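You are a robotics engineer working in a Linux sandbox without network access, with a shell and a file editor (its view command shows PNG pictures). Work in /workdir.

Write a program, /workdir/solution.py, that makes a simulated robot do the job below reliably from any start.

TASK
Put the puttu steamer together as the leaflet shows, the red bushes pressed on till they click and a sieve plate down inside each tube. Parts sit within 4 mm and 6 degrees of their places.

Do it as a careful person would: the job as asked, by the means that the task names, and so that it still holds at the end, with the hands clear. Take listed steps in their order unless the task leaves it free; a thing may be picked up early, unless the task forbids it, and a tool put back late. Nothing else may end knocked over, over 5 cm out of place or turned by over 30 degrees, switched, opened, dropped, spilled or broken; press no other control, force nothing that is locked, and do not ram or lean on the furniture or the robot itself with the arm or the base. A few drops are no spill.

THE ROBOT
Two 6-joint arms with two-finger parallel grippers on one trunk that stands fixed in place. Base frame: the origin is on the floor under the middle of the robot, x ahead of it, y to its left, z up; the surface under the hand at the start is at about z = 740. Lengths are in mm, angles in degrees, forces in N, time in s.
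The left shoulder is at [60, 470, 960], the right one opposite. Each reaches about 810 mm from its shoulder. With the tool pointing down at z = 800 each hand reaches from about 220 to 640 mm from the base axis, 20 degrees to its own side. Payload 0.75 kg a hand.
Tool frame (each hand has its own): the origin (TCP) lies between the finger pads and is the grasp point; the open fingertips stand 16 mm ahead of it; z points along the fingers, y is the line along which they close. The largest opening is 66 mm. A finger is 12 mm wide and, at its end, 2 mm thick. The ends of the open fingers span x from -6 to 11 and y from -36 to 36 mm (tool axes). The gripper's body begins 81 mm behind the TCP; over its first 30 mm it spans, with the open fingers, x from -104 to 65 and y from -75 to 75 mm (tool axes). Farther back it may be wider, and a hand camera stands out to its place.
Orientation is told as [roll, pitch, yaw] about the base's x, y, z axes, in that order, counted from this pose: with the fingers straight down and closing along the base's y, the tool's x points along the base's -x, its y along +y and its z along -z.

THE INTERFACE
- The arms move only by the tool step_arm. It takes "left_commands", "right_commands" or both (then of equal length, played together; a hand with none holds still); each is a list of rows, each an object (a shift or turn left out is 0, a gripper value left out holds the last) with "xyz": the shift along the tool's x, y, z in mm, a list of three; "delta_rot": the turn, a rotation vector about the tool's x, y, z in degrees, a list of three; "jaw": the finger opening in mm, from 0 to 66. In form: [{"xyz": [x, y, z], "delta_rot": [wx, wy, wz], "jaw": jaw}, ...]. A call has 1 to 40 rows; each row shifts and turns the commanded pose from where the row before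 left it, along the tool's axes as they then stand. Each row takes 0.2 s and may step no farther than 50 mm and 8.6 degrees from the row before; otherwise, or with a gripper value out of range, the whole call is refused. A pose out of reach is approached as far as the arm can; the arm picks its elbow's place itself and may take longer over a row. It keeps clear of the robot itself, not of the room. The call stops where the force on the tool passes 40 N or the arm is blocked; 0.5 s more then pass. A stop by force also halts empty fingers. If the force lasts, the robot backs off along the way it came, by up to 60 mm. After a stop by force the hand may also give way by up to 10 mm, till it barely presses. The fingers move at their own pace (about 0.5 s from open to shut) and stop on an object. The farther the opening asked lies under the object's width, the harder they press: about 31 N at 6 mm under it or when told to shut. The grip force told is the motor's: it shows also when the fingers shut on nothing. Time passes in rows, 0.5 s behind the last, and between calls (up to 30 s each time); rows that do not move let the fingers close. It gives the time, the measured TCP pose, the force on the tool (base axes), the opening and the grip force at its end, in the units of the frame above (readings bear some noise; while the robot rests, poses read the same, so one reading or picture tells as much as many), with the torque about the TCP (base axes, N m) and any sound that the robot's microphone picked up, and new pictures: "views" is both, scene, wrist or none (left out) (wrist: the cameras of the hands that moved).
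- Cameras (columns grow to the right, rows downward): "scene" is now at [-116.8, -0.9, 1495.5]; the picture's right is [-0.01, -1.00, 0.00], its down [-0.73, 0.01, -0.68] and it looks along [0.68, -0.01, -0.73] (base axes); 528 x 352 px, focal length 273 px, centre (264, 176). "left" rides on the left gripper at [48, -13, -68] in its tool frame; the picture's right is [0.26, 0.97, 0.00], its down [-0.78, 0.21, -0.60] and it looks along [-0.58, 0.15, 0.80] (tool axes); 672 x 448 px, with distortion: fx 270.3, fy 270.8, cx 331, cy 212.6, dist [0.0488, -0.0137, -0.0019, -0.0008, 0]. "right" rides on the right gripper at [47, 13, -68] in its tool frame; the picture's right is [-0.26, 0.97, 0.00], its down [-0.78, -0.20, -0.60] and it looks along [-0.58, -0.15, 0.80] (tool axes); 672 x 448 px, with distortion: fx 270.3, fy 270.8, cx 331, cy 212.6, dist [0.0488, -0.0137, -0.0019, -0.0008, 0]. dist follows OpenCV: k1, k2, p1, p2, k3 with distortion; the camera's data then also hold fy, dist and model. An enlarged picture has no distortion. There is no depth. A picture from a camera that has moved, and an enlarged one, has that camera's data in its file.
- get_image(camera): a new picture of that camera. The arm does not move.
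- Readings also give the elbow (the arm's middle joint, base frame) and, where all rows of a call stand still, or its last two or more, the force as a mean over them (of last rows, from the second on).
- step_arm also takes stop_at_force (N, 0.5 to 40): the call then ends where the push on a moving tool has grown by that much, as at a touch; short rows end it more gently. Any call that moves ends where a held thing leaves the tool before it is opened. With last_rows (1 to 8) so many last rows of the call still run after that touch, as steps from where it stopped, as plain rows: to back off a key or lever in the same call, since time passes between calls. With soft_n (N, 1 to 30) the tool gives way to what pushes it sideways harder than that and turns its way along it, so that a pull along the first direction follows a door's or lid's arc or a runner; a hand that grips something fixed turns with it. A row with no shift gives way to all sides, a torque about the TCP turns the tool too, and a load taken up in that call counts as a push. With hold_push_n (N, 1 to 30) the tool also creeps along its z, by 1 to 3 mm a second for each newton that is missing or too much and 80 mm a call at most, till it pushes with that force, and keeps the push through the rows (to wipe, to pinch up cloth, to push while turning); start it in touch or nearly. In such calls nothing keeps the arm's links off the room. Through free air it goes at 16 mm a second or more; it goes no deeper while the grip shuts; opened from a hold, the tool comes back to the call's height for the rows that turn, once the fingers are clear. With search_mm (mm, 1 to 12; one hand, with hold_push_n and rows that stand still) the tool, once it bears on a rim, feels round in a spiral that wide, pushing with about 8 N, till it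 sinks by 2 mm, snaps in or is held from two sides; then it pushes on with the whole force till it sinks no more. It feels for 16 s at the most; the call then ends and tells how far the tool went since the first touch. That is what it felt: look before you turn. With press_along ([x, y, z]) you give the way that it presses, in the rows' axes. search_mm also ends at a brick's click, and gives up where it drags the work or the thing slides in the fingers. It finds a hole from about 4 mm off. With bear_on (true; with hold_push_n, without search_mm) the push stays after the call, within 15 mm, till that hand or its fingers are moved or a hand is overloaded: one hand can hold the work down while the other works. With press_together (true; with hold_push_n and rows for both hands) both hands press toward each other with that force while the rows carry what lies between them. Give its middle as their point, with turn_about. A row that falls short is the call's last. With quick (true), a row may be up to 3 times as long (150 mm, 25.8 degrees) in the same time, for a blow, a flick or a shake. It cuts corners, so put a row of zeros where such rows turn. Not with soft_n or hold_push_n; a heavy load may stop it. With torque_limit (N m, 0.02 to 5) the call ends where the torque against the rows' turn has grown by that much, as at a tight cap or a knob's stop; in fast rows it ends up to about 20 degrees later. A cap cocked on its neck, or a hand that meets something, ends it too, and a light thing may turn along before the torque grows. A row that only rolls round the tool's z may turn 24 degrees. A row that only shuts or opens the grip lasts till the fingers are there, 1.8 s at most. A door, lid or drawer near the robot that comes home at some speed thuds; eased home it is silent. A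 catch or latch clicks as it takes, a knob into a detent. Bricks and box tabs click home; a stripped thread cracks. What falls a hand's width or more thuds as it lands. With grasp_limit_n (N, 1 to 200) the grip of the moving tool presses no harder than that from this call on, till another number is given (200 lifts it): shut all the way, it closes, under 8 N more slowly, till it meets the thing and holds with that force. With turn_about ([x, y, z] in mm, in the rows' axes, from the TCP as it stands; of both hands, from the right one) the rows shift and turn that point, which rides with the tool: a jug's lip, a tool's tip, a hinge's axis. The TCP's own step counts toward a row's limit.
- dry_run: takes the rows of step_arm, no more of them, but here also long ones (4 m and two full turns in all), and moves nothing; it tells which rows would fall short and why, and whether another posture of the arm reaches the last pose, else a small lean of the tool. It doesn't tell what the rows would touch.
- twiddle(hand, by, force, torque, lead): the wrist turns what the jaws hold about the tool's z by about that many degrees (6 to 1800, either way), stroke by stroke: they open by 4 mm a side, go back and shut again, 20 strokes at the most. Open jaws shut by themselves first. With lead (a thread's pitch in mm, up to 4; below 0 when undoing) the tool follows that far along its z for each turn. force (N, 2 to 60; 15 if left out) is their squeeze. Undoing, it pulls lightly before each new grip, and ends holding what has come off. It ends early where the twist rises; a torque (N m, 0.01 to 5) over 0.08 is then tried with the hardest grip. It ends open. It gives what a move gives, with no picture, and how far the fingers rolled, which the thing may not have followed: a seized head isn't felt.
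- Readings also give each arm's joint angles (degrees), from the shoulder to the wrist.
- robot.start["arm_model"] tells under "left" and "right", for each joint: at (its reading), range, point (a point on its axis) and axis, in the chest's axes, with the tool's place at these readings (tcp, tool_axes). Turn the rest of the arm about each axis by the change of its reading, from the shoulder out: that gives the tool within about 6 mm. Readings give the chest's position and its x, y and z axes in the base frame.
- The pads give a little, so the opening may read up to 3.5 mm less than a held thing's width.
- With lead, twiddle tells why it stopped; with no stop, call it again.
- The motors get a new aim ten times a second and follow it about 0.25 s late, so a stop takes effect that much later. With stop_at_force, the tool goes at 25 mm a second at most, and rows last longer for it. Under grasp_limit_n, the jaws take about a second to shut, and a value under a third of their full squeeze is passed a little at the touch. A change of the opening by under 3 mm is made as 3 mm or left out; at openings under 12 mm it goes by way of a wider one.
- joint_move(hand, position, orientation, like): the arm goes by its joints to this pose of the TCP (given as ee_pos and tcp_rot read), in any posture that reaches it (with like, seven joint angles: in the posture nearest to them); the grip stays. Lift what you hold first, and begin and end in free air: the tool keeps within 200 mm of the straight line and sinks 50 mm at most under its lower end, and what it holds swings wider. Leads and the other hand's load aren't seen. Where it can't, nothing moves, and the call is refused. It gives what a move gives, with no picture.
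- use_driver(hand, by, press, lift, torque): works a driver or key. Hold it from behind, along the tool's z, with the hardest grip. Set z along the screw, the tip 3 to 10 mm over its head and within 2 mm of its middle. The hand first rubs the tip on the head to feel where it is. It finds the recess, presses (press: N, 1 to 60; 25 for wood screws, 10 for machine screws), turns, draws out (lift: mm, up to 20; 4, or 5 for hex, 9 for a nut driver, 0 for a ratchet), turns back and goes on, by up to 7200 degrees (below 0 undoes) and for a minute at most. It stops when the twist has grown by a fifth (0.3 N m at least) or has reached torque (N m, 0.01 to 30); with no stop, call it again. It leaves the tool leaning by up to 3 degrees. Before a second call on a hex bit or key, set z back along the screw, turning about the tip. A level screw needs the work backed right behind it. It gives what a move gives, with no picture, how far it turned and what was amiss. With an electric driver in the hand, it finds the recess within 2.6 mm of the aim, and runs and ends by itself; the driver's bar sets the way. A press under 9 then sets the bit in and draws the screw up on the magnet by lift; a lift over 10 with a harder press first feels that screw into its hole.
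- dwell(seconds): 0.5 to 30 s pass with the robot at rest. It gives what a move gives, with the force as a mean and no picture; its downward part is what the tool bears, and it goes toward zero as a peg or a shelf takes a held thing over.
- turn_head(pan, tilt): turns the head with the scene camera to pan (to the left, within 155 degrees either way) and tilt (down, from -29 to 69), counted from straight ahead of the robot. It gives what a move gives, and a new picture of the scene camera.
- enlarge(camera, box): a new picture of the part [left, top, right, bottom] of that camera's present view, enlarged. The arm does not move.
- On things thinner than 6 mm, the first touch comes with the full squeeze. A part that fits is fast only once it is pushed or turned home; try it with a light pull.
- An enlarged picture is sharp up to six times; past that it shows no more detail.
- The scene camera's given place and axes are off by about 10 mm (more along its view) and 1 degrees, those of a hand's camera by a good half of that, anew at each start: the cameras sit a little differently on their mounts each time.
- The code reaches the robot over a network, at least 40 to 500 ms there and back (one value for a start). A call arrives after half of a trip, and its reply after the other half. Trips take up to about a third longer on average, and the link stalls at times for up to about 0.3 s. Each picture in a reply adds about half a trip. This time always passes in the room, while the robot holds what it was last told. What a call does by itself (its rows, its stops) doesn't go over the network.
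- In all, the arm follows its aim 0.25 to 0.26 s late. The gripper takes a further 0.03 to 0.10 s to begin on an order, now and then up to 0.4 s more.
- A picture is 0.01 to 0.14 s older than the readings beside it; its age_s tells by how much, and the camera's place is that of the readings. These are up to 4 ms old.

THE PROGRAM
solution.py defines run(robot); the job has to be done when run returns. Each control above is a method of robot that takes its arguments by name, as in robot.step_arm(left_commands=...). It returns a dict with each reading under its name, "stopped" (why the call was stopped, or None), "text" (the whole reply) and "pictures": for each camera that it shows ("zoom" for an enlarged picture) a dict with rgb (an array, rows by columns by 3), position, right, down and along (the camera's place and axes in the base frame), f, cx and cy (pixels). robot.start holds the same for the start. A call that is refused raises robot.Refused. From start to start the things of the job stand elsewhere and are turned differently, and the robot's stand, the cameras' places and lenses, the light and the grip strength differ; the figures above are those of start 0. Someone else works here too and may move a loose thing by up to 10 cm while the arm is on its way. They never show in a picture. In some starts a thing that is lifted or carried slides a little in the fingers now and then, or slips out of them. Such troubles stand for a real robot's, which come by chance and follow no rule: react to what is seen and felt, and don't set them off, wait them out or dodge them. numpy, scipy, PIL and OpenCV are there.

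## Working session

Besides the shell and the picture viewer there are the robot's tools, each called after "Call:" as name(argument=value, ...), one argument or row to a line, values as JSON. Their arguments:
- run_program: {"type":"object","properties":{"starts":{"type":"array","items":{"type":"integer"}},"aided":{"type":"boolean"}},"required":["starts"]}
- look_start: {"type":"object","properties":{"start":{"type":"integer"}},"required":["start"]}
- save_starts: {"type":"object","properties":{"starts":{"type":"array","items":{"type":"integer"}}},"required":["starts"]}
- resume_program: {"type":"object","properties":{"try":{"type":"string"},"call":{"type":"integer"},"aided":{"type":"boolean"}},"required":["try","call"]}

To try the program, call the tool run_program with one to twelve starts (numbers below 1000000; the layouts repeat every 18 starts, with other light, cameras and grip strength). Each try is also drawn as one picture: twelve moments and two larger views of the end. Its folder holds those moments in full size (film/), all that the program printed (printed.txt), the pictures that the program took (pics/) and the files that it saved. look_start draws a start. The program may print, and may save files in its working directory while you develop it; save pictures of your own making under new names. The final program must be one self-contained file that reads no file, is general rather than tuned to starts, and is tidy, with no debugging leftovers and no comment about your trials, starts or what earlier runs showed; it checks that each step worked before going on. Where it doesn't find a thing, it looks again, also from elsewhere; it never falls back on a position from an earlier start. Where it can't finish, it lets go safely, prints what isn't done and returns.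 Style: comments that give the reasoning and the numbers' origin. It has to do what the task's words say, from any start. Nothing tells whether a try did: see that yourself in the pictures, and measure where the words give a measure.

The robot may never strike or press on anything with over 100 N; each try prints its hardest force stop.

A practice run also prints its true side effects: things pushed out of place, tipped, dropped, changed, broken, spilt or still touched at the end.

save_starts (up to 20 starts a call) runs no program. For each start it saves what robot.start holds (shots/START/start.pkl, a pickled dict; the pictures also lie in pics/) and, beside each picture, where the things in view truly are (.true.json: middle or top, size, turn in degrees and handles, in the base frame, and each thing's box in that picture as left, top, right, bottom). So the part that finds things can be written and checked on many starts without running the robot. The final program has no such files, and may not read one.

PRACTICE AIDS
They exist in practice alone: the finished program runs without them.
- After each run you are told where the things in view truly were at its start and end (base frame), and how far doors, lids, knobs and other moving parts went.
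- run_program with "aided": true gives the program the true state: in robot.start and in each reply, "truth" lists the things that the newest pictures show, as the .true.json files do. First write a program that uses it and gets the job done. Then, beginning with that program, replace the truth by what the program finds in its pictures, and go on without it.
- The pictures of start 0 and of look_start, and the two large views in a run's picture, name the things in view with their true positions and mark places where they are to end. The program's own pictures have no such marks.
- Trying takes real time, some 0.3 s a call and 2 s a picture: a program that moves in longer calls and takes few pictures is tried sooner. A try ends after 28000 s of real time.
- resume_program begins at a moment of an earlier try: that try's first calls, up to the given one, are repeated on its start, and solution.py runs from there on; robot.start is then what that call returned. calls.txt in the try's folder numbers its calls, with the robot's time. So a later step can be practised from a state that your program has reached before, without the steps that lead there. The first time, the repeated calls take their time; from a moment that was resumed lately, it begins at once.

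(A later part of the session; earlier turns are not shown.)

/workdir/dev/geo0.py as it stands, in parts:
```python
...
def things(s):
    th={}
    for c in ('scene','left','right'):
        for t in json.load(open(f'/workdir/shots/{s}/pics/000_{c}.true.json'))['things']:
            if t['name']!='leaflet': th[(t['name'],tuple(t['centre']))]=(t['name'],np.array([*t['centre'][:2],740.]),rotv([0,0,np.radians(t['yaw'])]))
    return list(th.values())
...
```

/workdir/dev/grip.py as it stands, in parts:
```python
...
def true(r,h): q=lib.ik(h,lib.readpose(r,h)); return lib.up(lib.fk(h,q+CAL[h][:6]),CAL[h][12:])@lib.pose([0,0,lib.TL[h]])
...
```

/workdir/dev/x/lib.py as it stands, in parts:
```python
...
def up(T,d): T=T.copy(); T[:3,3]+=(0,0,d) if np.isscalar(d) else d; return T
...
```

View /workdir/pics/a.png

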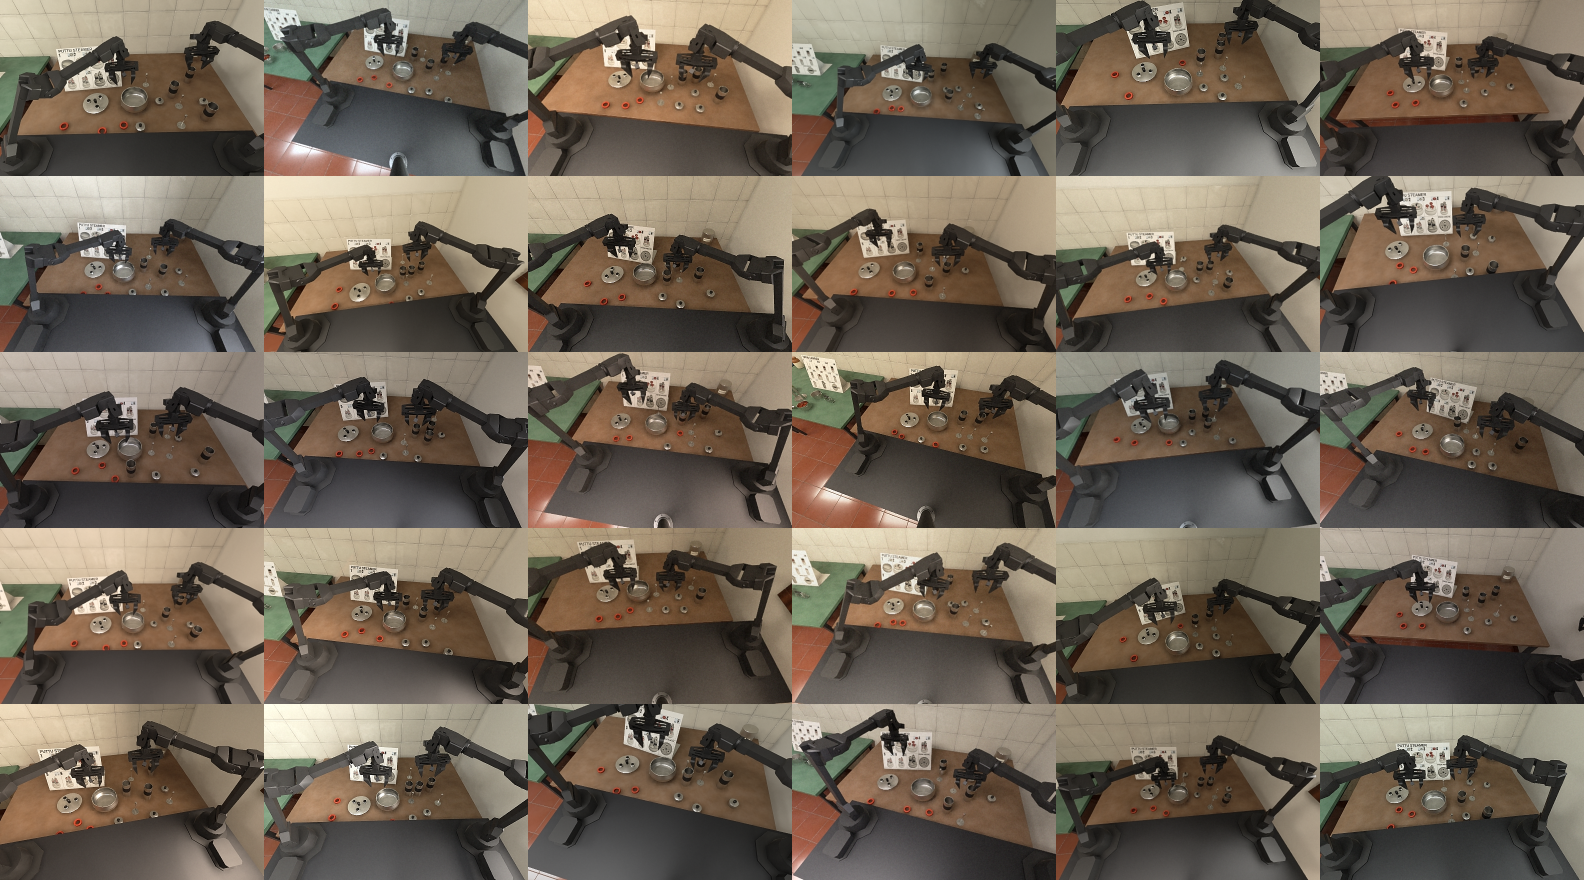

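```bash
cd /workdir && df -h . | tail -1 && sed -n 1,16p dev/pnp.py && cat runs/008_start0/pics/081_zoom.json && python3 - <<'E'
import json,glob,numpy as np
for s in range(18):
    t=[t for t in json.load(open(f'/workdir/shots/{s}/pics/000_scene.true.json'))['things'] if t['name']=='leaflet'][0]
    if s<3: print(t)
import pickle
Q=[]
for s in range(30):
    st=pickle.load(open(f'/workdir/shots/{s}/start.pkl','rb')); Q+=[st['left_joint angles'],st['right_joint angles']]; 
    if s<6: print(st['left_ee_pos'],st['right_ee_pos'],st['head pan, tilt'],st['chest position'])
print(np.min(Q,0),np.max(Q,0))
E
```

```text
/dev/vda        252G  1.8G   80G   3% /
from geo0 import *
import sys
G.update(pickle.load(open('G.pkl','rb'))); G.update(s_h=2.5,b_h=15,b_c=2,lid_h=10.5,noz_h=27,noz_a=90)
S=shapes(G)
def scene_edges(th,eye):
    P,T,F,C,K=[],[],[],[],[]
    for j,(name,p,R) in enumerate(th):
        a,t,f,c,i,ok=edges(S[name],R.T@(eye-p),n=32); ok&=(i%100<50)|(name=='puttu tube')
        P.append(a[ok]@R.T+p);T.append(t[ok]@R.T);F.append(f[ok]@R.T);C.append(c[ok]);K.append(np.full(ok.sum(),j))
    return [np.concatenate(x) for x in(P,T,F,C,K)]
def omaps(v,spread):
    gx=cv2.Sobel(v.cues,cv2.CV_32F,1,0)/8; gy=cv2.Sobel(v.cues,cv2.CV_32F,0,1)/8; M=np.zeros((3,16,*gx.shape[:2]),np.float32)
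    k=cv2.getStructuringElement(cv2.MORPH_ELLIPSE,(2*spread+1,)*2)
    for b in range(16):
        a=b*np.pi/8; g=gx*np.cos(a)+gy*np.sin(a); o=np.abs(gy*np.cos(a)-gx*np.sin(a))
        for c in(0,1): M[c,b]=cv2.blur(cv2.dilate(np.clip((g[...,c]-2*o[...,c])/(0.08,0.04)[c],0,1).astype(np.float32),k),(spread,spread))
{"position": [436.6, -165.6, 979.4], "right": [-0.391, 0.9188, -0.0547], "down": [0.8269, 0.3768, 0.4174], "along": [0.404, 0.1179, -0.9071], "f": 1108.3, "cx": 357.7, "cy": 790.3, "age_s": 0.026}{'name': 'leaflet', 'centre': [667.0, 292.0, 873.0], 'size': [420.0, 193.0, 265.0], 'yaw': -85.0, 'tilt': 0, 'foot_top_z': [740.0, 1005.0], 'box': [112, 92, 244, 183]}Traceback (most recent call last):
  File "<stdin>", line 3, in <module>
IndexError: list index out of range
```

```bash
mkdir -p /workdir/dev/src && cd /workdir/dev/src && cat > 10_base.py <<'E'
"""Puts the puttu steamer together in the leaflet's order: lid, bushes, tubes, sieves, caps.

The parts fit with under 2 mm of play, while the arms' readings are off by degrees. So the
program first calibrates arms and cameras on the parts themselves, by fitting the parts' known
edges to pictures, and keeps refining that fit. Before each fitting it measures the held part
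and its seat in the same pictures, lowers the part in closed loop, and then checks the result.

Units are mm, degrees and N. A pose is a 4 x 4 matrix, in the base frame unless told otherwise.
"""
from collections import namedtuple
from itertools import product

import cv2
import numpy as np
from scipy.spatial.transform import Rotation


class Trouble(Exception):
    """A step did not work out; the caller looks again and tries anew."""


# ------------------------------------------------------------------------------------ geometry

X, Y, Z = np.eye(3)


def turn(vector):
    """Rotation matrix of a rotation vector in degrees."""
    return cv2.Rodrigues(np.radians(vector, dtype=float))[0]


def turn_vector(rotation):
    return Rotation.from_matrix(rotation).as_rotvec(degrees=True)


def pose(position=(0, 0, 0), rotation=None):
    matrix = np.eye(4)
    matrix[:3, 3] = position
    if rotation is not None:
        matrix[:3, :3] = rotation
    return matrix


def inverse(matrix):
    return pose(-matrix[:3, 3] @ matrix[:3, :3], matrix[:3, :3].T)


def raised(matrix, height):
    return pose(height * Z) @ matrix


def carry(matrix, points):
    return points @ matrix[:3, :3].T + matrix[:3, 3]


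def lean_of(matrix):
    """Angle between a pose's z axis and the vertical."""
    return np.degrees(np.arccos(np.clip(matrix[2, 2], -1, 1)))


def bearing(vector):
    return np.degrees(np.arctan2(vector[1], vector[0]))


def wrap(angle):
    return (angle + 180) % 360 - 180


def unit(vectors):
    return vectors / (np.linalg.norm(vectors, axis=-1, keepdims=True) + 1e-12)


# ----------------------------------------------------------------------------------- the robot

TABLE = 740.0
DECK_FRONT, DECK_TOP = 175.0, 833.0  # the plate that the arms stand on
SIDES = ("left", "right")
SHOULDERS = {"left": np.array([60.0, 470, 960]), "right": np.array([60.0, -470, 960])}
FINGERS_DOWN = np.diag([-1.0, 1, -1])
# From arm_model, with all joints at zero: each joint's axis, the link behind it and its range.
# The model's third joint is fixed and left out here.
AXES = (-Z, Y, Y, -Z, Y, -Z)
LINKS = (0 * Z, 59.5 * X + 300 * Z, 300 * Z, 0 * Z, 0 * Z, 199.75 * Z)
# The ranges are drawn in: off the stops, and off the stretched elbow and the straight wrist,
# where small moves of the tool take large moves of the joints.
RANGES = np.array([(-170, 170), (-98, 66), (30, 168), (-150, 150), (12, 122), (-168, 168)])
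OPEN = 66.0


def tool_at(position, yaw, tilt, lean=0.0):
    """Tool pose with the fingers tilted from straight down toward the bearing yaw."""
    return pose(position, turn(yaw * Z) @ turn(-tilt * Y) @ turn(lean * X) @ FINGERS_DOWN)


def angles_of(tool):
    """Yaw, tilt and lean, as tool_at takes them."""
    return Rotation.from_matrix(tool[:3, :3] @ FINGERS_DOWN).as_euler("ZYX", True) * (1, -1, 1)


def read_tool(side, joints):
    """The tool pose that the robot reads at these joint readings."""
    matrix = pose(SHOULDERS[side])
    for axis, link, angle in zip(AXES, LINKS, joints):
        matrix = matrix @ pose(rotation=turn(angle * axis)) @ pose(link)
    return matrix


def read_joints(side, tool):
    """Inverse of read_tool, elbow up. Out of reach it gives the stretched arm."""
    wrist = carry(tool, -LINKS[5]) - SHOULDERS[side]
    upper, fore, span = np.linalg.norm([LINKS[1], LINKS[2], wrist], axis=1)
    cosines = np.array([upper**2 - fore**2, fore**2 - upper**2]) + span**2
    inner, outer = np.degrees(np.arccos(np.clip(cosines / (2 * span) / (upper, fore), -1, 1)))
    slope = bearing([wrist[2], np.hypot(*wrist[:2])])
    waist = -bearing(wrist)
    shoulder = slope - inner - bearing(LINKS[1][::-2])
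    hand = (turn(-waist * Z) @ turn((slope + outer) * Y)).T @ tool[:3, :3]
    return np.array([waist, shoulder, slope + outer - shoulder, -bearing(hand[:, 2]),
                     lean_of(hand), -bearing(hand[2] * (-1, 1, 1))])


def hand_balls(jaw):
    """Balls (x, y, z, radius) that fill the hand, in the tool frame; sizes as seen from the side."""
    balls = []
    for z, radius in ((14.5, 1.5), (10, 2), (4, 3), (-4, 4.6), (-15, 6.6), (-30, 9.5),
                      (-48, 10.5), (-66, 10.5)):
        half = min(26, 4.5 + 0.44 * (16 - z)) - radius  # the fingers flare toward their roots
        balls += [(3.5 + x * half, y * (jaw / 2 + radius), z, radius)
                  for x, y in product((-1, -0.33, 0.33, 1), (-1, 1))]
    balls += [(x, y, -87, 14) for x, y in product((-16, 2, 20), range(-63, 64, 21))]  # rail
    balls += [(55, y, -77, 14) for y in (-15, 15)]  # hand camera
    balls += [(x, y, z, 18) for (x, z), y in product(((-89, -108), (-68, -117), (-45, -118)),
                                                     (-9, 9))]  # block across from the camera
    balls += [(-10, 0, -113, 25), (0, 0, -150, 38), (0, 0, -180, 36), (0, 0, -205, 36)]  # wrist
    return np.array(balls)


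def arm_balls(side, joints, tool, hand):
    """The hand's balls at that tool pose, and those of forearm and upper arm."""
    shoulder = SHOULDERS[side]
    elbow = shoulder + turn(-joints[0] * Z) @ turn(joints[1] * Y) @ LINKS[1]
    links = np.vstack([np.linspace(carry(tool, -LINKS[5]), elbow, 11),
                       np.linspace(elbow, shoulder, 8)])
    radii = np.r_[hand[:, 3], np.full(10, 33), np.full(9, 48)]
    return np.c_[np.vstack([carry(tool, hand[:, :3]), links]), radii]


E
cat > 20_shapes.py <<'E'
# ----------------------------------------------------------------------------------- the parts
# Each part is told in its own frame: the origin in the middle of its foot, z up. The sizes were
# measured on close pictures. Only edges are listed that show in any light; the bare steel sides
# mirror the table and hardly show.

BRIGHT, WARM = 0, 1  # what changes across an edge: the brightness, or red against green and blue
# A circle; fall is the way (outward, upward) in which the cue falls across it.
Ring = namedtuple("Ring", "radius height cue fall at", defaults=[(0, 0)])
# The two outlines of a cone from (radius, height) low to high; fall is +1 outward, -1 inward.
Flank = namedtuple("Flank", "low high cue fall")
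Line = namedtuple("Line", "start end cue fall")
# patches: groups of edges that are sought as one. skins: (at, profile) of surfaces of revolution
# that hide things. bulk: (at, inner radius, outer radius, from height, to height) to keep off.
Shape = namedtuple("Shape", "name patches skins bulk yaws", defaults=[(), (), (0,)])

MIDDLE = (0, 0)
NOZZLES = [tuple(46.9 * turn(angle * Z)[:2, 0]) for angle in (90, 210, 330)]

POT = Shape(
    "pot",
    [[Ring(83.3, 79.5, BRIGHT, (1, 0)), Ring(80.1, 79.5, BRIGHT, (-1, 0))]],
    [(MIDDLE, [(0, 0), (72, 0), (86, 14), (91, 35), (83, 79), (80.4, 79)])],
    [(MIDDLE, 0, 91, 0, 60), (MIDDLE, 80, 87, 60, 80)])
LID = Shape(
    "lid",
    [[Ring(85, 10.4, BRIGHT, (1, 0))],
     [Ring(8.5, 12, BRIGHT, (0, 1)), Ring(10.8, 40, BRIGHT, (-1, 0)),
      Flank((8.5, 12), (10.8, 40), BRIGHT, -1)]]
    + [[Ring(12, 27, BRIGHT, (-1, 0), at)] for at in NOZZLES],
    [(MIDDLE, [(84.5, 10.2), (8.2, 10.2), (10.5, 40), (0, 40)])]
    + [(at, [(14.5, 10.4), (14.5, 26), (0, 26)]) for at in NOZZLES],
    [(MIDDLE, 0, 85, 0, 10.4), (MIDDLE, 0, 11, 10, 44)] + [(at, 0, 15, 10, 27) for at in NOZZLES],
    range(0, 120, 4))
BUSH = Shape(
    "bush",
    [[Ring(24.4, 1.5, WARM, (1, 0)), Ring(24.4, 12.8, WARM, (1, 0)), Ring(22.5, 14.8, WARM, (1, 0)),
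      Ring(15.3, 1.5, WARM, (-1, 0)), Ring(15.3, 14, BRIGHT, (-1, 0)),
      Flank((24.4, 1.5), (24.4, 12.8), WARM, 1)]],
    [(MIDDLE, [(15.6, 1.5), (24.1, 1.5), (24.1, 12.8), (22.2, 14.5), (16.8, 14.5), (15.6, 13.5),
               (15.6, 1.5)])],
    [(MIDDLE, 15, 24.5, 0, 15)])
TUBE = Shape(
    "tube",
    [[Ring(26.1, 124.5, BRIGHT, (-1, 0)), Ring(28, 124.5, BRIGHT, (1, 0))],
     [Ring(29, 55.4, BRIGHT, (0, 1)), Ring(28, 94.8, BRIGHT, (0, -1)),
      Flank((29, 55.4), (29, 94.8), BRIGHT, -1)],
     [Ring(19.6, 18, BRIGHT, (-1, 0))]],
    [(MIDDLE, [(27.5, 0), (27.5, 124), (26.4, 124), (26.4, 0)])],
    [(MIDDLE, 26, 28, 0, 125), (MIDDLE, 0, 29, 0, 95)])
SIEVE = Shape(
    "sieve",
    [[Ring(24.2, 2, WARM, (-1, 0))]],
    [(MIDDLE, [(23.7, 1.8), (2, 1.8), (2, 101), (6.2, 101), (6.2, 113), (0, 113)])],
    [(MIDDLE, 0, 24.2, 0, 2), (MIDDLE, 0, 6.5, 0, 114)])
CAP = Shape(
    "cap",
    [[Ring(27.1, 19.5, BRIGHT, (1, 0)), Ring(7.9, 22.5, BRIGHT, (0, 1)),
      Ring(9.9, 36.3, BRIGHT, (-1, 0)), Flank((7.9, 22.5), (9.9, 36.3), BRIGHT, -1)]],
    [(MIDDLE, [(31.5, 0), (31.5, 10), (26.8, 19.3), (7.6, 22.3), (9.6, 36.3), (0, 36.3)])],
    [(MIDDLE, 0, 32, 0, 21), (MIDDLE, 0, 10, 20, 40)])
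# The leaflet's board, which leans back; its frame stands under the middle of its lower edge.
BOARD_WIDTH, BOARD_TOP, BOARD_DEPTH = 420.0, 96 * X + 265 * Z, 193.0
LEAFLET = Shape(
    "leaflet",
    [[Line(-BOARD_WIDTH / 2 * Y, BOARD_WIDTH / 2 * Y, BRIGHT, -X)]
     + [Line(way * BOARD_WIDTH / 2 * Y, way * BOARD_WIDTH / 2 * Y + 0.7 * BOARD_TOP, BRIGHT, way * Y)
        for way in (-1, 1)]],
    yaws=range(-40, 41, 2))


def fingertips(jaw):
    """The outline of the fingers' ends as their own camera sees it, in the tool frame."""
    patch = []
    for way in (-1, 1):
        front, back, front_root, back_root = (
            np.array([x, way * (jaw / 2 + y), z])
            for x, y, z in ((8, 0.8, 16), (-0.5, -0.3, 13.8), (17, 8, -4), (-9, -0.3, -6)))
        patch += [Line(front, back, BRIGHT, -Z), Line(front, front_root, BRIGHT, -X),
                  Line(back, back_root, BRIGHT, X)]
    return Shape("fingertips", [patch])


def edge_points(edge, eye, scale):
    """Points along an edge as seen from eye, some 4 px apart (scale is in px per mm), with their
    tangents and the way that the cue falls."""
    if isinstance(edge, Ring):
        angles = np.linspace(0, 2 * np.pi, int(np.clip(1.5 * edge.radius * scale, 12, 80)), False)
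        out = np.outer(np.cos(angles), X) + np.outer(np.sin(angles), Y)
        return np.c_[edge.radius * out + (*edge.at, edge.height),
                     np.outer(out[:, 0], Y) - np.outer(out[:, 1], X),
                     edge.fall[0] * out + edge.fall[1] * Z]
    if isinstance(edge, Line):
        run = edge.end - edge.start
        count = int(np.clip(np.linalg.norm(run) * scale / 4, 3, 30))
        points = edge.start + np.outer(np.linspace(0.1, 0.9, count), run)
        return np.c_[points, np.tile(np.r_[unit(run), edge.fall], (count, 1))]
    (r0, h0), (r1, h1) = edge.low, edge.high
    cosine = (r0 + (r1 - r0) / (h1 - h0) * (eye[2] - h0)) / np.hypot(*eye[:2])
    lines = [np.empty((0, 9))]
    for way in (-1, 1) if abs(cosine) < 0.9 else ():
        out = turn((bearing(eye) + way * np.degrees(np.arccos(cosine))) * Z)[:, 0]
        line = Line(r0 * out + h0 * Z, r1 * out + h1 * Z, edge.cue, edge.fall * out)
        lines.append(edge_points(line, eye, scale))
    return np.vstack(lines)


def behind_skins(shape, points, eye):
    """Which points the shape hides from eye; all in the shape's frame."""
    hidden = np.zeros(len(points), bool)
    length = np.linalg.norm(eye - points, axis=1, keepdims=True)
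    ray = (eye - points) / length
    for at, profile in shape.skins:
        # Each piece of the profile is a cone; a flat one is given a tiny rise.
        start = points - (*at, 0)
        (r0, h0), (r1, h1) = np.transpose(profile[:-1]), np.transpose(profile[1:])
        h1 = h1 + 0.01 * (h0 == h1)
        slope = (r1 - r0) / (h1 - h0)
        radius, growth = r0 + slope * (start[:, 2:] - h0), slope * ray[:, 2:]
        a = (ray[:, :2] ** 2).sum(1, keepdims=True) - growth**2
        b = (start[:, :2] * ray[:, :2]).sum(1, keepdims=True) - radius * growth
        c = (start[:, :2] ** 2).sum(1, keepdims=True) - radius**2
        with np.errstate(all="ignore"):
            for way in (-1, 1):
                along = (way * np.sqrt(b * b - a * c) - b) / a
                height = start[:, 2:] + along * ray[:, 2:]
                hidden |= ((along > 0.7) & (along < length)
                           & ((height - h0) * (height - h1) < 0)).any(1)
    return hidden


def behind_balls(balls, points, eye):
    length = np.linalg.norm(points - eye, axis=1, keepdims=True)
    centres = balls[:, :3] - eye
    along = ((points - eye) / length) @ centres.T
    nearest = np.clip(along, 0, length)
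    return ((centres**2).sum(1) + nearest * (nearest - 2 * along) < balls[:, 3] ** 2).any(1)


E
cat > 30_view.py <<'E'
# ------------------------------------------------------------------------------------ pictures

def camera_pose(picture):
    left, _, right = np.linalg.svd(np.transpose([picture[k] for k in ("right", "down", "along")]))
    return pose(picture["position"], left @ right)


class View:
    """A picture with its lens, and the state of the arms when it was taken."""

    BINS = 16
    # Steps of the two cues per px that count as a sure edge.
    FULL_STEP = (0.06, 0.025)

    def __init__(self, picture, camera, joints, jaws):
        self.camera, self.joints, self.jaws = camera, joints, jaws
        self.focal = np.array([picture["f"], picture.get("fy", picture["f"])])
        self.centre = np.array([picture["cx"], picture["cy"]]) - 0.5  # counted from pixel middles
        self.distortion = picture.get("dist")
        self.size = np.array(picture["rgb"].shape[1::-1])
        # Logarithms make both cues blind to exposure and colour cast; the 14 tames dark grain.
        red, green, blue = np.log(
            cv2.GaussianBlur(picture["rgb"].astype(np.float32), (0, 0), 0.8) + 14).transpose(2, 0, 1)
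        self.cues = np.dstack([(red + green + blue) / 3, red - (green + blue) / 2]) / np.float32(
            self.FULL_STEP)
        self.maps = {}

    def project(self, points):
        """Pixels of points that are given in the camera's frame."""
        flat = points[..., :2] / np.maximum(points[..., 2:], 1)
        if self.distortion is not None:
            k1, k2, p1, p2, _ = self.distortion
            square = np.minimum((flat**2).sum(-1, keepdims=True), 2.6)  # beyond lies no picture
            flat = (flat * (1 + k1 * square + k2 * square**2 + 2 * flat @ [[p2], [p1]])
                    + square * (p2, p1))
        return flat * self.focal + self.centre

    def inside(self, pixels):
        return ((pixels > 3) & (pixels < self.size - 4)).all(-1)

    def edge_map(self, cue, direction):
        """For each pixel, how surely (0 to 255) within 2 px of it the cue rises in that direction."""
        if (cue, direction) not in self.maps:
            if cue not in self.maps:
                self.maps[cue] = [cv2.Sobel(self.cues[..., cue], cv2.CV_32F, *order, scale=1 / 8)
                                  for order in ((1, 0), (0, 1))]
            dx, dy = self.maps[cue]
            cos, sin = turn(direction * 360 / self.BINS * Z)[:2, 0].tolist()
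            rise = dx * cos + dy * sin - 1.5 * np.abs(dy * cos - dx * sin)
            spread = cv2.dilate((np.clip(rise, 0, 1) * 255).astype(np.uint8), np.ones((3, 3)))
            self.maps[cue, direction] = cv2.blur(spread, (3, 3))
        return self.maps[cue, direction]

    def edge_maps(self, edges):
        directions = np.round(bearing(edges.normal.T) * self.BINS / 360).astype(int) % self.BINS
        return [self.edge_map(*key) for key in zip(edges.cue.tolist(), directions.tolist())]

    def shift_scores(self, edges, reach):
        """For each shift of the edges by up to reach px, how many of their points meet an edge."""
        size = 2 * reach + 1
        scores = np.zeros((size, size), np.float32)
        for edge_map, (u, v) in zip(self.edge_maps(edges), np.round(edges.pixel).astype(int) - reach):
            window = edge_map[max(v, 0):v + size, max(u, 0):u + size]
            scores[max(-v, 0):, max(-u, 0):][:window.shape[0], :window.shape[1]] += window
        return scores / 255

    def nearest_edges(self, edges, reach):
        """How far along its normal each point's true edge lies, in px, and how sure that is."""
        steps = np.arange(-reach - 1, reach + 2)
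        across = edges.normal[:, ::-1] * (1, -1)
        profile = 0
        for aside in (-1.5, 0, 1.5):
            at = ((edges.pixel + aside * across)[:, None]
                  + steps[:, None] * edges.normal[:, None]).astype(np.float32)
            profile += cv2.remap(self.cues, at, None, cv2.INTER_LINEAR,
                                 borderMode=cv2.BORDER_REPLICATE) / 3
        rows = np.arange(len(profile))
        profile = profile[rows, :, edges.cue]
        rise = (profile[:, 2:] - profile[:, :-2]) / 2
        peaks = np.where((rise[:, 1:-1] >= rise[:, :-2]) & (rise[:, 1:-1] > rise[:, 2:]),
                         np.maximum(rise[:, 1:-1], 0), 0)
        best = (peaks * np.exp(-2 * (steps[2:-2] / reach) ** 2)).argmax(1)
        before, peak, after = (rise[rows, best + k] for k in range(3))
        offset = steps[2:-2][best] + (before - after) / 2 / np.minimum(before - 2 * peak + after, -1e-6)
        sure = np.clip(1.5 * peaks[rows, best] - 0.25, 0, 1)
        return np.where(sure > 0, offset, 0), sure


class Edges:
    """The edge points of a shape at a place, as a camera at eye would show them."""

    def __init__(self, shape, place, view, eye):
        to_camera = inverse(eye) @ place
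        seen_from = inverse(to_camera)[:3, 3]
        scale = view.focal[0] / np.linalg.norm(seen_from - 40 * Z)
        rows = [(edge_points(edge, seen_from, scale), edge.cue, number)
                for number, patch in enumerate(shape.patches) for edge in patch]
        points, tangents, falls = np.split(np.vstack([row[0] for row in rows]), 3, axis=1)
        self.cue, self.patch = np.repeat([row[1:] for row in rows],
                                         [len(row[0]) for row in rows], axis=0).T
        self.point = carry(place, points)
        self.pixel = view.project(carry(to_camera, points))
        # slope[i] holds how point i's pixel changes with its place in the base frame.
        self.slope = np.stack([view.project(carry(inverse(eye), self.point + 0.1 * axis)) - self.pixel
                               for axis in (X, Y, Z)], axis=2) / 0.1
        along, fall = (np.einsum("nij,nj->ni", self.slope, vectors @ place[:3, :3].T)
                       for vectors in (tangents, falls))
        normal = unit(along[:, ::-1] * (1, -1))
        self.normal = normal * -np.sign((normal * fall).sum(1, keepdims=True))  # the cue rises
        self.ahead = carry(to_camera, points)[:, 2] > 20

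    def __len__(self):
        return len(self.point)

    def only(self, which):
        some = object.__new__(Edges)
        some.__dict__ = {name: values[which] for name, values in vars(self).items()}
        return some

    def twist_slope(self):
        """How each pixel changes with a small shift and a small turn about the base's origin."""
        return np.concatenate([self.slope, np.cross(self.point[:, None], self.slope)], axis=2)


E
cat > 40_scene.py <<'E'
# -------------------------------------------------------------------- what is where, and how surely

class Frame:
    """A pose relative to a parent frame, perhaps through a joint, that is known only roughly.
    Its six errors (three shifts, three turns, in its own axes) are part of the scene's state."""

    def __init__(self, scene, parent, local, spread, joint=None):
        self.parent, self.local, self.joint = parent, local, joint
        self.errors = slice(6 * len(scene.frames), 6 * len(scene.frames) + 6)
        scene.frames.append(self)
        scene.covariance = np.pad(scene.covariance, (0, 6))
        scene.loosen(self, spread)

    def chain(self, joints=None):
        """The frames from the base to this one, each with its pose."""
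        chain = self.parent.chain(joints) if self.parent else []
        above = chain[-1][1] if chain else np.eye(4)
        if self.joint:
            side, number = self.joint
            above = above @ pose(rotation=turn(joints[side][number] * AXES[number]))
        return chain + [(self, above @ self.local)]

    def pose(self, joints=None):
        return self.chain(joints)[-1][1]

    def twists(self, joints, size):
        """How each error of the scene shifts this frame and turns it about the base's origin."""
        twists = np.zeros((6, size))
        for frame, place in self.chain(joints):
            twists[:, frame.errors] = twist_of(place)
        return twists


def twist_of(place):
    axes = place[:3, :3]
    return np.block([[axes, np.radians(np.cross(place[:3, 3], axes.T).T)],
                     [np.zeros((3, 3)), np.radians(axes)]])


class Thing(Frame):
    """A part or the leaflet. Its parent is None on the table, a hand's grip, or what it sits on."""

    def __init__(self, scene, shape, place, spread):
        super().__init__(scene, None, place, spread)
        self.shape = shape
        scene.things.append(self)


def on_table(shift, yaw=0):
    """The spread of something that stands flat."""
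    return shift, shift, 0.2, 0.1, 0.1, yaw


class Scene:
    """One joint estimate of the things' places and of the errors of the arms and cameras: a
    Kalman filter whose measurements are the things' edges in pictures."""

    # What one picture can tell about a thing at best, as the shapes are no more exact than that.
    SHAPE_SPREAD = np.array([0.2, 0.2, 0.3, 0.25, 0.25, 0.25])
    # The readings' errors as the robot's description gives them, laid on the frame before each
    # joint: some mm at the base and the fingers, degrees in the joints and most in the wrist.
    ARM_SPREADS = ((4, 4, 4, 0.1, 0.1, 1.5), (0, 0, 0, 0, 1.5, 0), (0.5, 0.5, 0.5, 0, 1.5, 0),
                   (0.5, 0.5, 0.5, 0, 0, 4), (0, 0, 0, 0, 3, 0), (0, 0, 0, 0, 0, 4),
                   (2, 2, 3, 0, 0, 0))

    def __init__(self, head, mounts):
        self.frames, self.things, self.covariance = [], [], np.zeros((0, 0))
        self.cameras = {"scene": Frame(self, None, head, (6, 6, 10, 1, 1, 1))}
        self.tools, self.grips = {}, {}
        for side in SIDES:
            frame = Frame(self, None, pose(SHOULDERS[side]), self.ARM_SPREADS[0])
            for number, link in enumerate(LINKS):
                frame = Frame(self, frame, pose(link), self.ARM_SPREADS[number + 1], (side, number))
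            self.tools[side] = frame
            self.cameras[side] = Frame(self, frame, mounts[side], (4, 4, 7, 0.6, 0.6, 0.6))
            self.grips[side] = Frame(self, frame, np.eye(4), np.zeros(6))

    def loosen(self, frame, spread):
        """The frame may have moved by about so much."""
        self.covariance[frame.errors, frame.errors] += np.diag(np.square(spread))

    def put(self, frame, parent, local, spread):
        """The frame is known anew, whatever was known of it before."""
        frame.parent, frame.local = parent, local
        self.covariance[frame.errors] = self.covariance[:, frame.errors] = 0
        self.loosen(frame, spread)

    def correct(self, errors):
        for frame in self.frames:
            error = errors[frame.errors]
            frame.local = frame.local @ pose(error[:3], turn(error[3:]))

    def of(self, shape):
        return [thing for thing in self.things if thing.shape is shape]

    def robot_balls(self, side, joints, jaw):
        return arm_balls(side, joints[side], self.tools[side].pose(joints), hand_balls(jaw))

    def hidden(self, view, eye, points):
        """Which points lie behind the things, the arms or the deck."""
        with np.errstate(all="ignore"):
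            share = (DECK_FRONT + 2 - points[:, 0]) / (eye[0] - points[:, 0])
            hidden = (share > 0) & (share < 1) & (
                points[:, 2] + share * (eye[2] - points[:, 2]) < DECK_TOP + 2)
        for side in SIDES:
            balls = self.robot_balls(side, view.joints, view.jaws[side])
            balls[:, 3] = 1.1 * balls[:, 3] + 1  # to close the gaps between them
            outside = np.linalg.norm(balls[:, :3] - eye, axis=1) > balls[:, 3] + 4
            hidden |= behind_balls(balls[outside], points, eye)
        for thing in self.things:
            if thing.shape.skins:
                place = thing.pose(view.joints)
                radius, top = np.max([(outer, top) for _, _, outer, _, top in thing.shape.bulk], 0)
                bound = np.r_[carry(place, top / 2 * Z), np.hypot(radius, top / 2)]
                near = ~hidden & behind_balls(bound[None], points, eye)
                hidden[near] = behind_skins(thing.shape, carry(inverse(place), points[near]),
                                            carry(inverse(place), eye))
        return hidden

    def sights(self, views, fingers):
        """For each thing in each view: its visible edges, and how the errors move it there."""
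        sights, size = [], len(self.covariance)
        for view in views:
            camera = self.cameras[view.camera]
            eye = camera.pose(view.joints)
            shown = []
            for thing in self.things:
                edges = Edges(thing.shape, thing.pose(view.joints), view, eye)
                shown.append((thing, edges.only(edges.ahead & view.inside(edges.pixel))))
            hidden = self.hidden(view, eye[:3, 3], np.vstack([e.point for _, e in shown] + [Z]))
            masks = np.split(~hidden, np.cumsum([len(edges) for _, edges in shown]))
            shown = [(thing, edges.only(mask)) for (thing, edges), mask in zip(shown, masks)]
            if fingers and view.camera in SIDES:
                tool = self.tools[view.camera]
                edges = Edges(fingertips(view.jaws[view.camera]), tool.pose(view.joints), view, eye)
                shown.append((tool, edges.only(view.inside(edges.pixel))))
            camera_twists = camera.twists(view.joints, size)
            sights += [(view, frame, edges, frame.twists(view.joints, size) - camera_twists)
                       for frame, edges in shown if len(edges) >= 10]
        return sights

    def match(self, views, fingers):
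        """Brings the estimate within a pixel or two of the views, from as far off as its spread
        allows. Each patch is sought over its whole range; the patches are then taken one by one,
        each narrowing the range of the rest. Several are tried as the first."""
        slopes, maps, noises = [], [], []
        for view, _, edges, twists in self.sights(views, fingers):
            for number in np.unique(edges.patch):
                patch = edges.only(edges.patch == number)
                if len(patch) >= 10:
                    slope = patch.twist_slope().mean(0) @ twists
                    spread = np.sqrt(np.diag(slope @ self.covariance @ slope.T).max())
                    found = view.shift_scores(patch, int(min(3.5 * spread + 3, 90)))
                    slopes.append(slope)
                    # About a third of a patch's points meet some edge by chance.
                    maps.append((found - 0.35 * len(patch)) * min(1, 50 / len(patch)))
                    # An arc or a line tells little along itself.
                    noises.append(np.linalg.inv(patch.normal.T @ patch.normal / len(patch)
                                                + 0.002 * np.eye(2)))
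        if not maps:
            return
        gain = self.covariance @ np.vstack(slopes).T
        spreads = np.vstack(slopes) @ gain
        order = list(np.argsort([-scores.max() for scores in maps]))
        tries = [take_in_turn([first] + [n for n in order if n != first], maps, noises, spreads)
                 for first in order[:5]]
        self.correct(gain @ max(tries, key=lambda one: one[0])[1])

    def fit(self, views, search=True, fingers=False, since=None):
        """Takes the views into the estimate. Gives, for each thing, how many of its edge points
        should show and how many of them do. With since, a state from snapshot, all that was
        learned after it is replaced by these views."""
        places, covariance = since or self.snapshot()
        if search:
            self.match(views, fingers)
        size = len(covariance)
        for reach in (5, 4, 3, 2, 2):
            weight, pull, counts = np.zeros((size, size)), np.zeros(size), {}
            for view, frame, edges, twists in self.sights(views, fingers):
                offset, sure = view.nearest_edges(edges, reach)
                counts[frame] = counts.get(frame, 0) + np.array(
                    [len(edges), (sure * (np.abs(offset) < 1)).sum()])
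                slope = np.einsum("ni,nij->nj", edges.normal, edges.twist_slope())
                # Edges are good to half a pixel; those that lie far off belong to something else.
                weighted = slope.T * sure / (1 + (3 * offset / reach) ** 2) ** 2 / 0.5**2
                slack = twist_of(frame.pose(view.joints)) * self.SHAPE_SPREAD
                weighted = np.linalg.solve(np.eye(6) + weighted @ slope @ slack @ slack.T, weighted)
                weight += twists.T @ (weighted @ slope) @ twists
                pull += twists.T @ (weighted @ offset)
            moves = np.array([inverse(old) @ frame.local for old, frame in zip(places, self.frames)])
            moved = np.c_[moves[:, :3, 3], turn_vector(moves[:, :3, :3])].ravel()
            after = np.linalg.solve(np.eye(size) + covariance @ weight, covariance)
            self.correct(after @ (pull + weight @ moved) - moved)
        self.covariance = (after + after.T) / 2
        return counts

    def snapshot(self):
        return [frame.local for frame in self.frames], self.covariance.copy()

    def scan(self, view, shape, box, step, yaws=None, height=TABLE):
        """Slides a shape over a box (x from, x to, y from, y to) of the table. Gives the best
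        places as (share of its edges found, pose), the best first."""
        eye = self.cameras[view.camera].pose(view.joints)
        to_camera, found = inverse(eye), []
        # Over a block of 12 x 12 steps the same edges show, and run the same way.
        offsets = np.array(list(product(np.arange(-5.5, 6) * step, repeat=2))) @ [X, Y]
        blocks = [np.arange(low + 6 * step, high + 6 * step, 12 * step)
                  for low, high in (box[:2], box[2:])]
        for x, y, yaw in product(*blocks, yaws or shape.yaws):
            place = pose((x, y, height), turn(yaw * Z))
            edges = Edges(shape, place, view, eye)
            edges = edges.only(~behind_skins(shape, carry(inverse(place), edges.point),
                                             carry(inverse(place), eye[:3, 3])))
            if not (edges.ahead.all() and view.inside(edges.pixel).any()):
                continue
            pixels = view.project(carry(to_camera, edges.point)[:, None] + offsets @ eye[:3, :3])
            pixels = np.clip(pixels + 0.5, 0, view.size - 1).astype(int)
            shares = np.mean([edge_map[at[:, 1], at[:, 0]]
                              for edge_map, at in zip(view.edge_maps(edges), pixels)], axis=0) / 255
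            found.append((shares.max(), pose(offsets[shares.argmax()]) @ place))
        return sorted(found, key=lambda one: -one[0])


def take_in_turn(order, maps, noises, spreads):
    """Gives each patch in turn its likeliest shift, given those before it. Returns the total
    evidence, and weights w such that spreads @ w are the shifts that all patches then have."""
    total, taken, shifts = 0, [], []
    expected, left = np.zeros(len(spreads)), spreads.copy()
    noise = np.zeros_like(spreads)
    for number in order:
        rows = [2 * number, 2 * number + 1]
        noise[np.ix_(rows, rows)] = noises[number]
        spread = left[np.ix_(rows, rows)] + noises[number]
        (a, b), (_, c) = sharpness = np.linalg.inv(spread)
        steps = np.arange(len(maps[number])) - len(maps[number]) // 2
        du, dv = steps - expected[rows[0]], steps[:, None] - expected[rows[1]]
        evidence = maps[number] - (a * du**2 + 2 * b * du * dv + c * dv**2) / 2
        v, u = np.unravel_index(evidence.argmax(), evidence.shape)
        # The wider the range, the likelier a match by chance.
        worth = evidence[v, u] - np.log(np.linalg.det(spread) / np.linalg.det(noises[number])) / 2
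        if worth > 0:
            gain = left[:, rows] @ sharpness
            expected += gain @ (steps[[u, v]] - expected[rows])
            left -= gain @ left[rows]
            total, taken, shifts = total + worth, taken + rows, shifts + list(steps[[u, v]])
    weights = np.zeros(len(spreads))
    weights[taken] = np.linalg.solve((spreads + noise)[np.ix_(taken, taken)], shifts)
    return total, weights


E
cd /workdir && python3 - <<'E'
import pickle,numpy as np
Q=[]
for s in range(30):
    st=pickle.load(open(f'/workdir/shots/{s}/start.pkl','rb')); Q+=[st['left_joint angles'],st['right_joint angles']]; 
    if s<4: print(st['left_ee_pos'],st['right_ee_pos'],st['head pan, tilt'],st['chest position'])
print(np.min(Q,0),np.max(Q,0))
E
```

```text
[352.6, 34.7, 1020.4] [420.1, -327.2, 1053.6] [-0.6, 46.8] [0.1, 0.1, 960.0]
[316.3, 158.5, 1045.5] [367.0, -200.8, 1007.5] [13.0, 59.8] [-0.0, -0.1, 960.0]
[258.6, 131.6, 1101.5] [277.9, -83.3, 1078.9] [6.1, 50.4] [-0.1, 0.1, 960.2]
[346.7, 72.9, 1026.9] [400.0, -310.1, 1018.3] [4.2, 50.0] [0.1, 0.0, 960.0]
[-43.4 -15.1   0.   39.   -0.1  78.4 -43.4] [ 63.3  38.8   0.  118.3   0.3 105.2  63.1]
```

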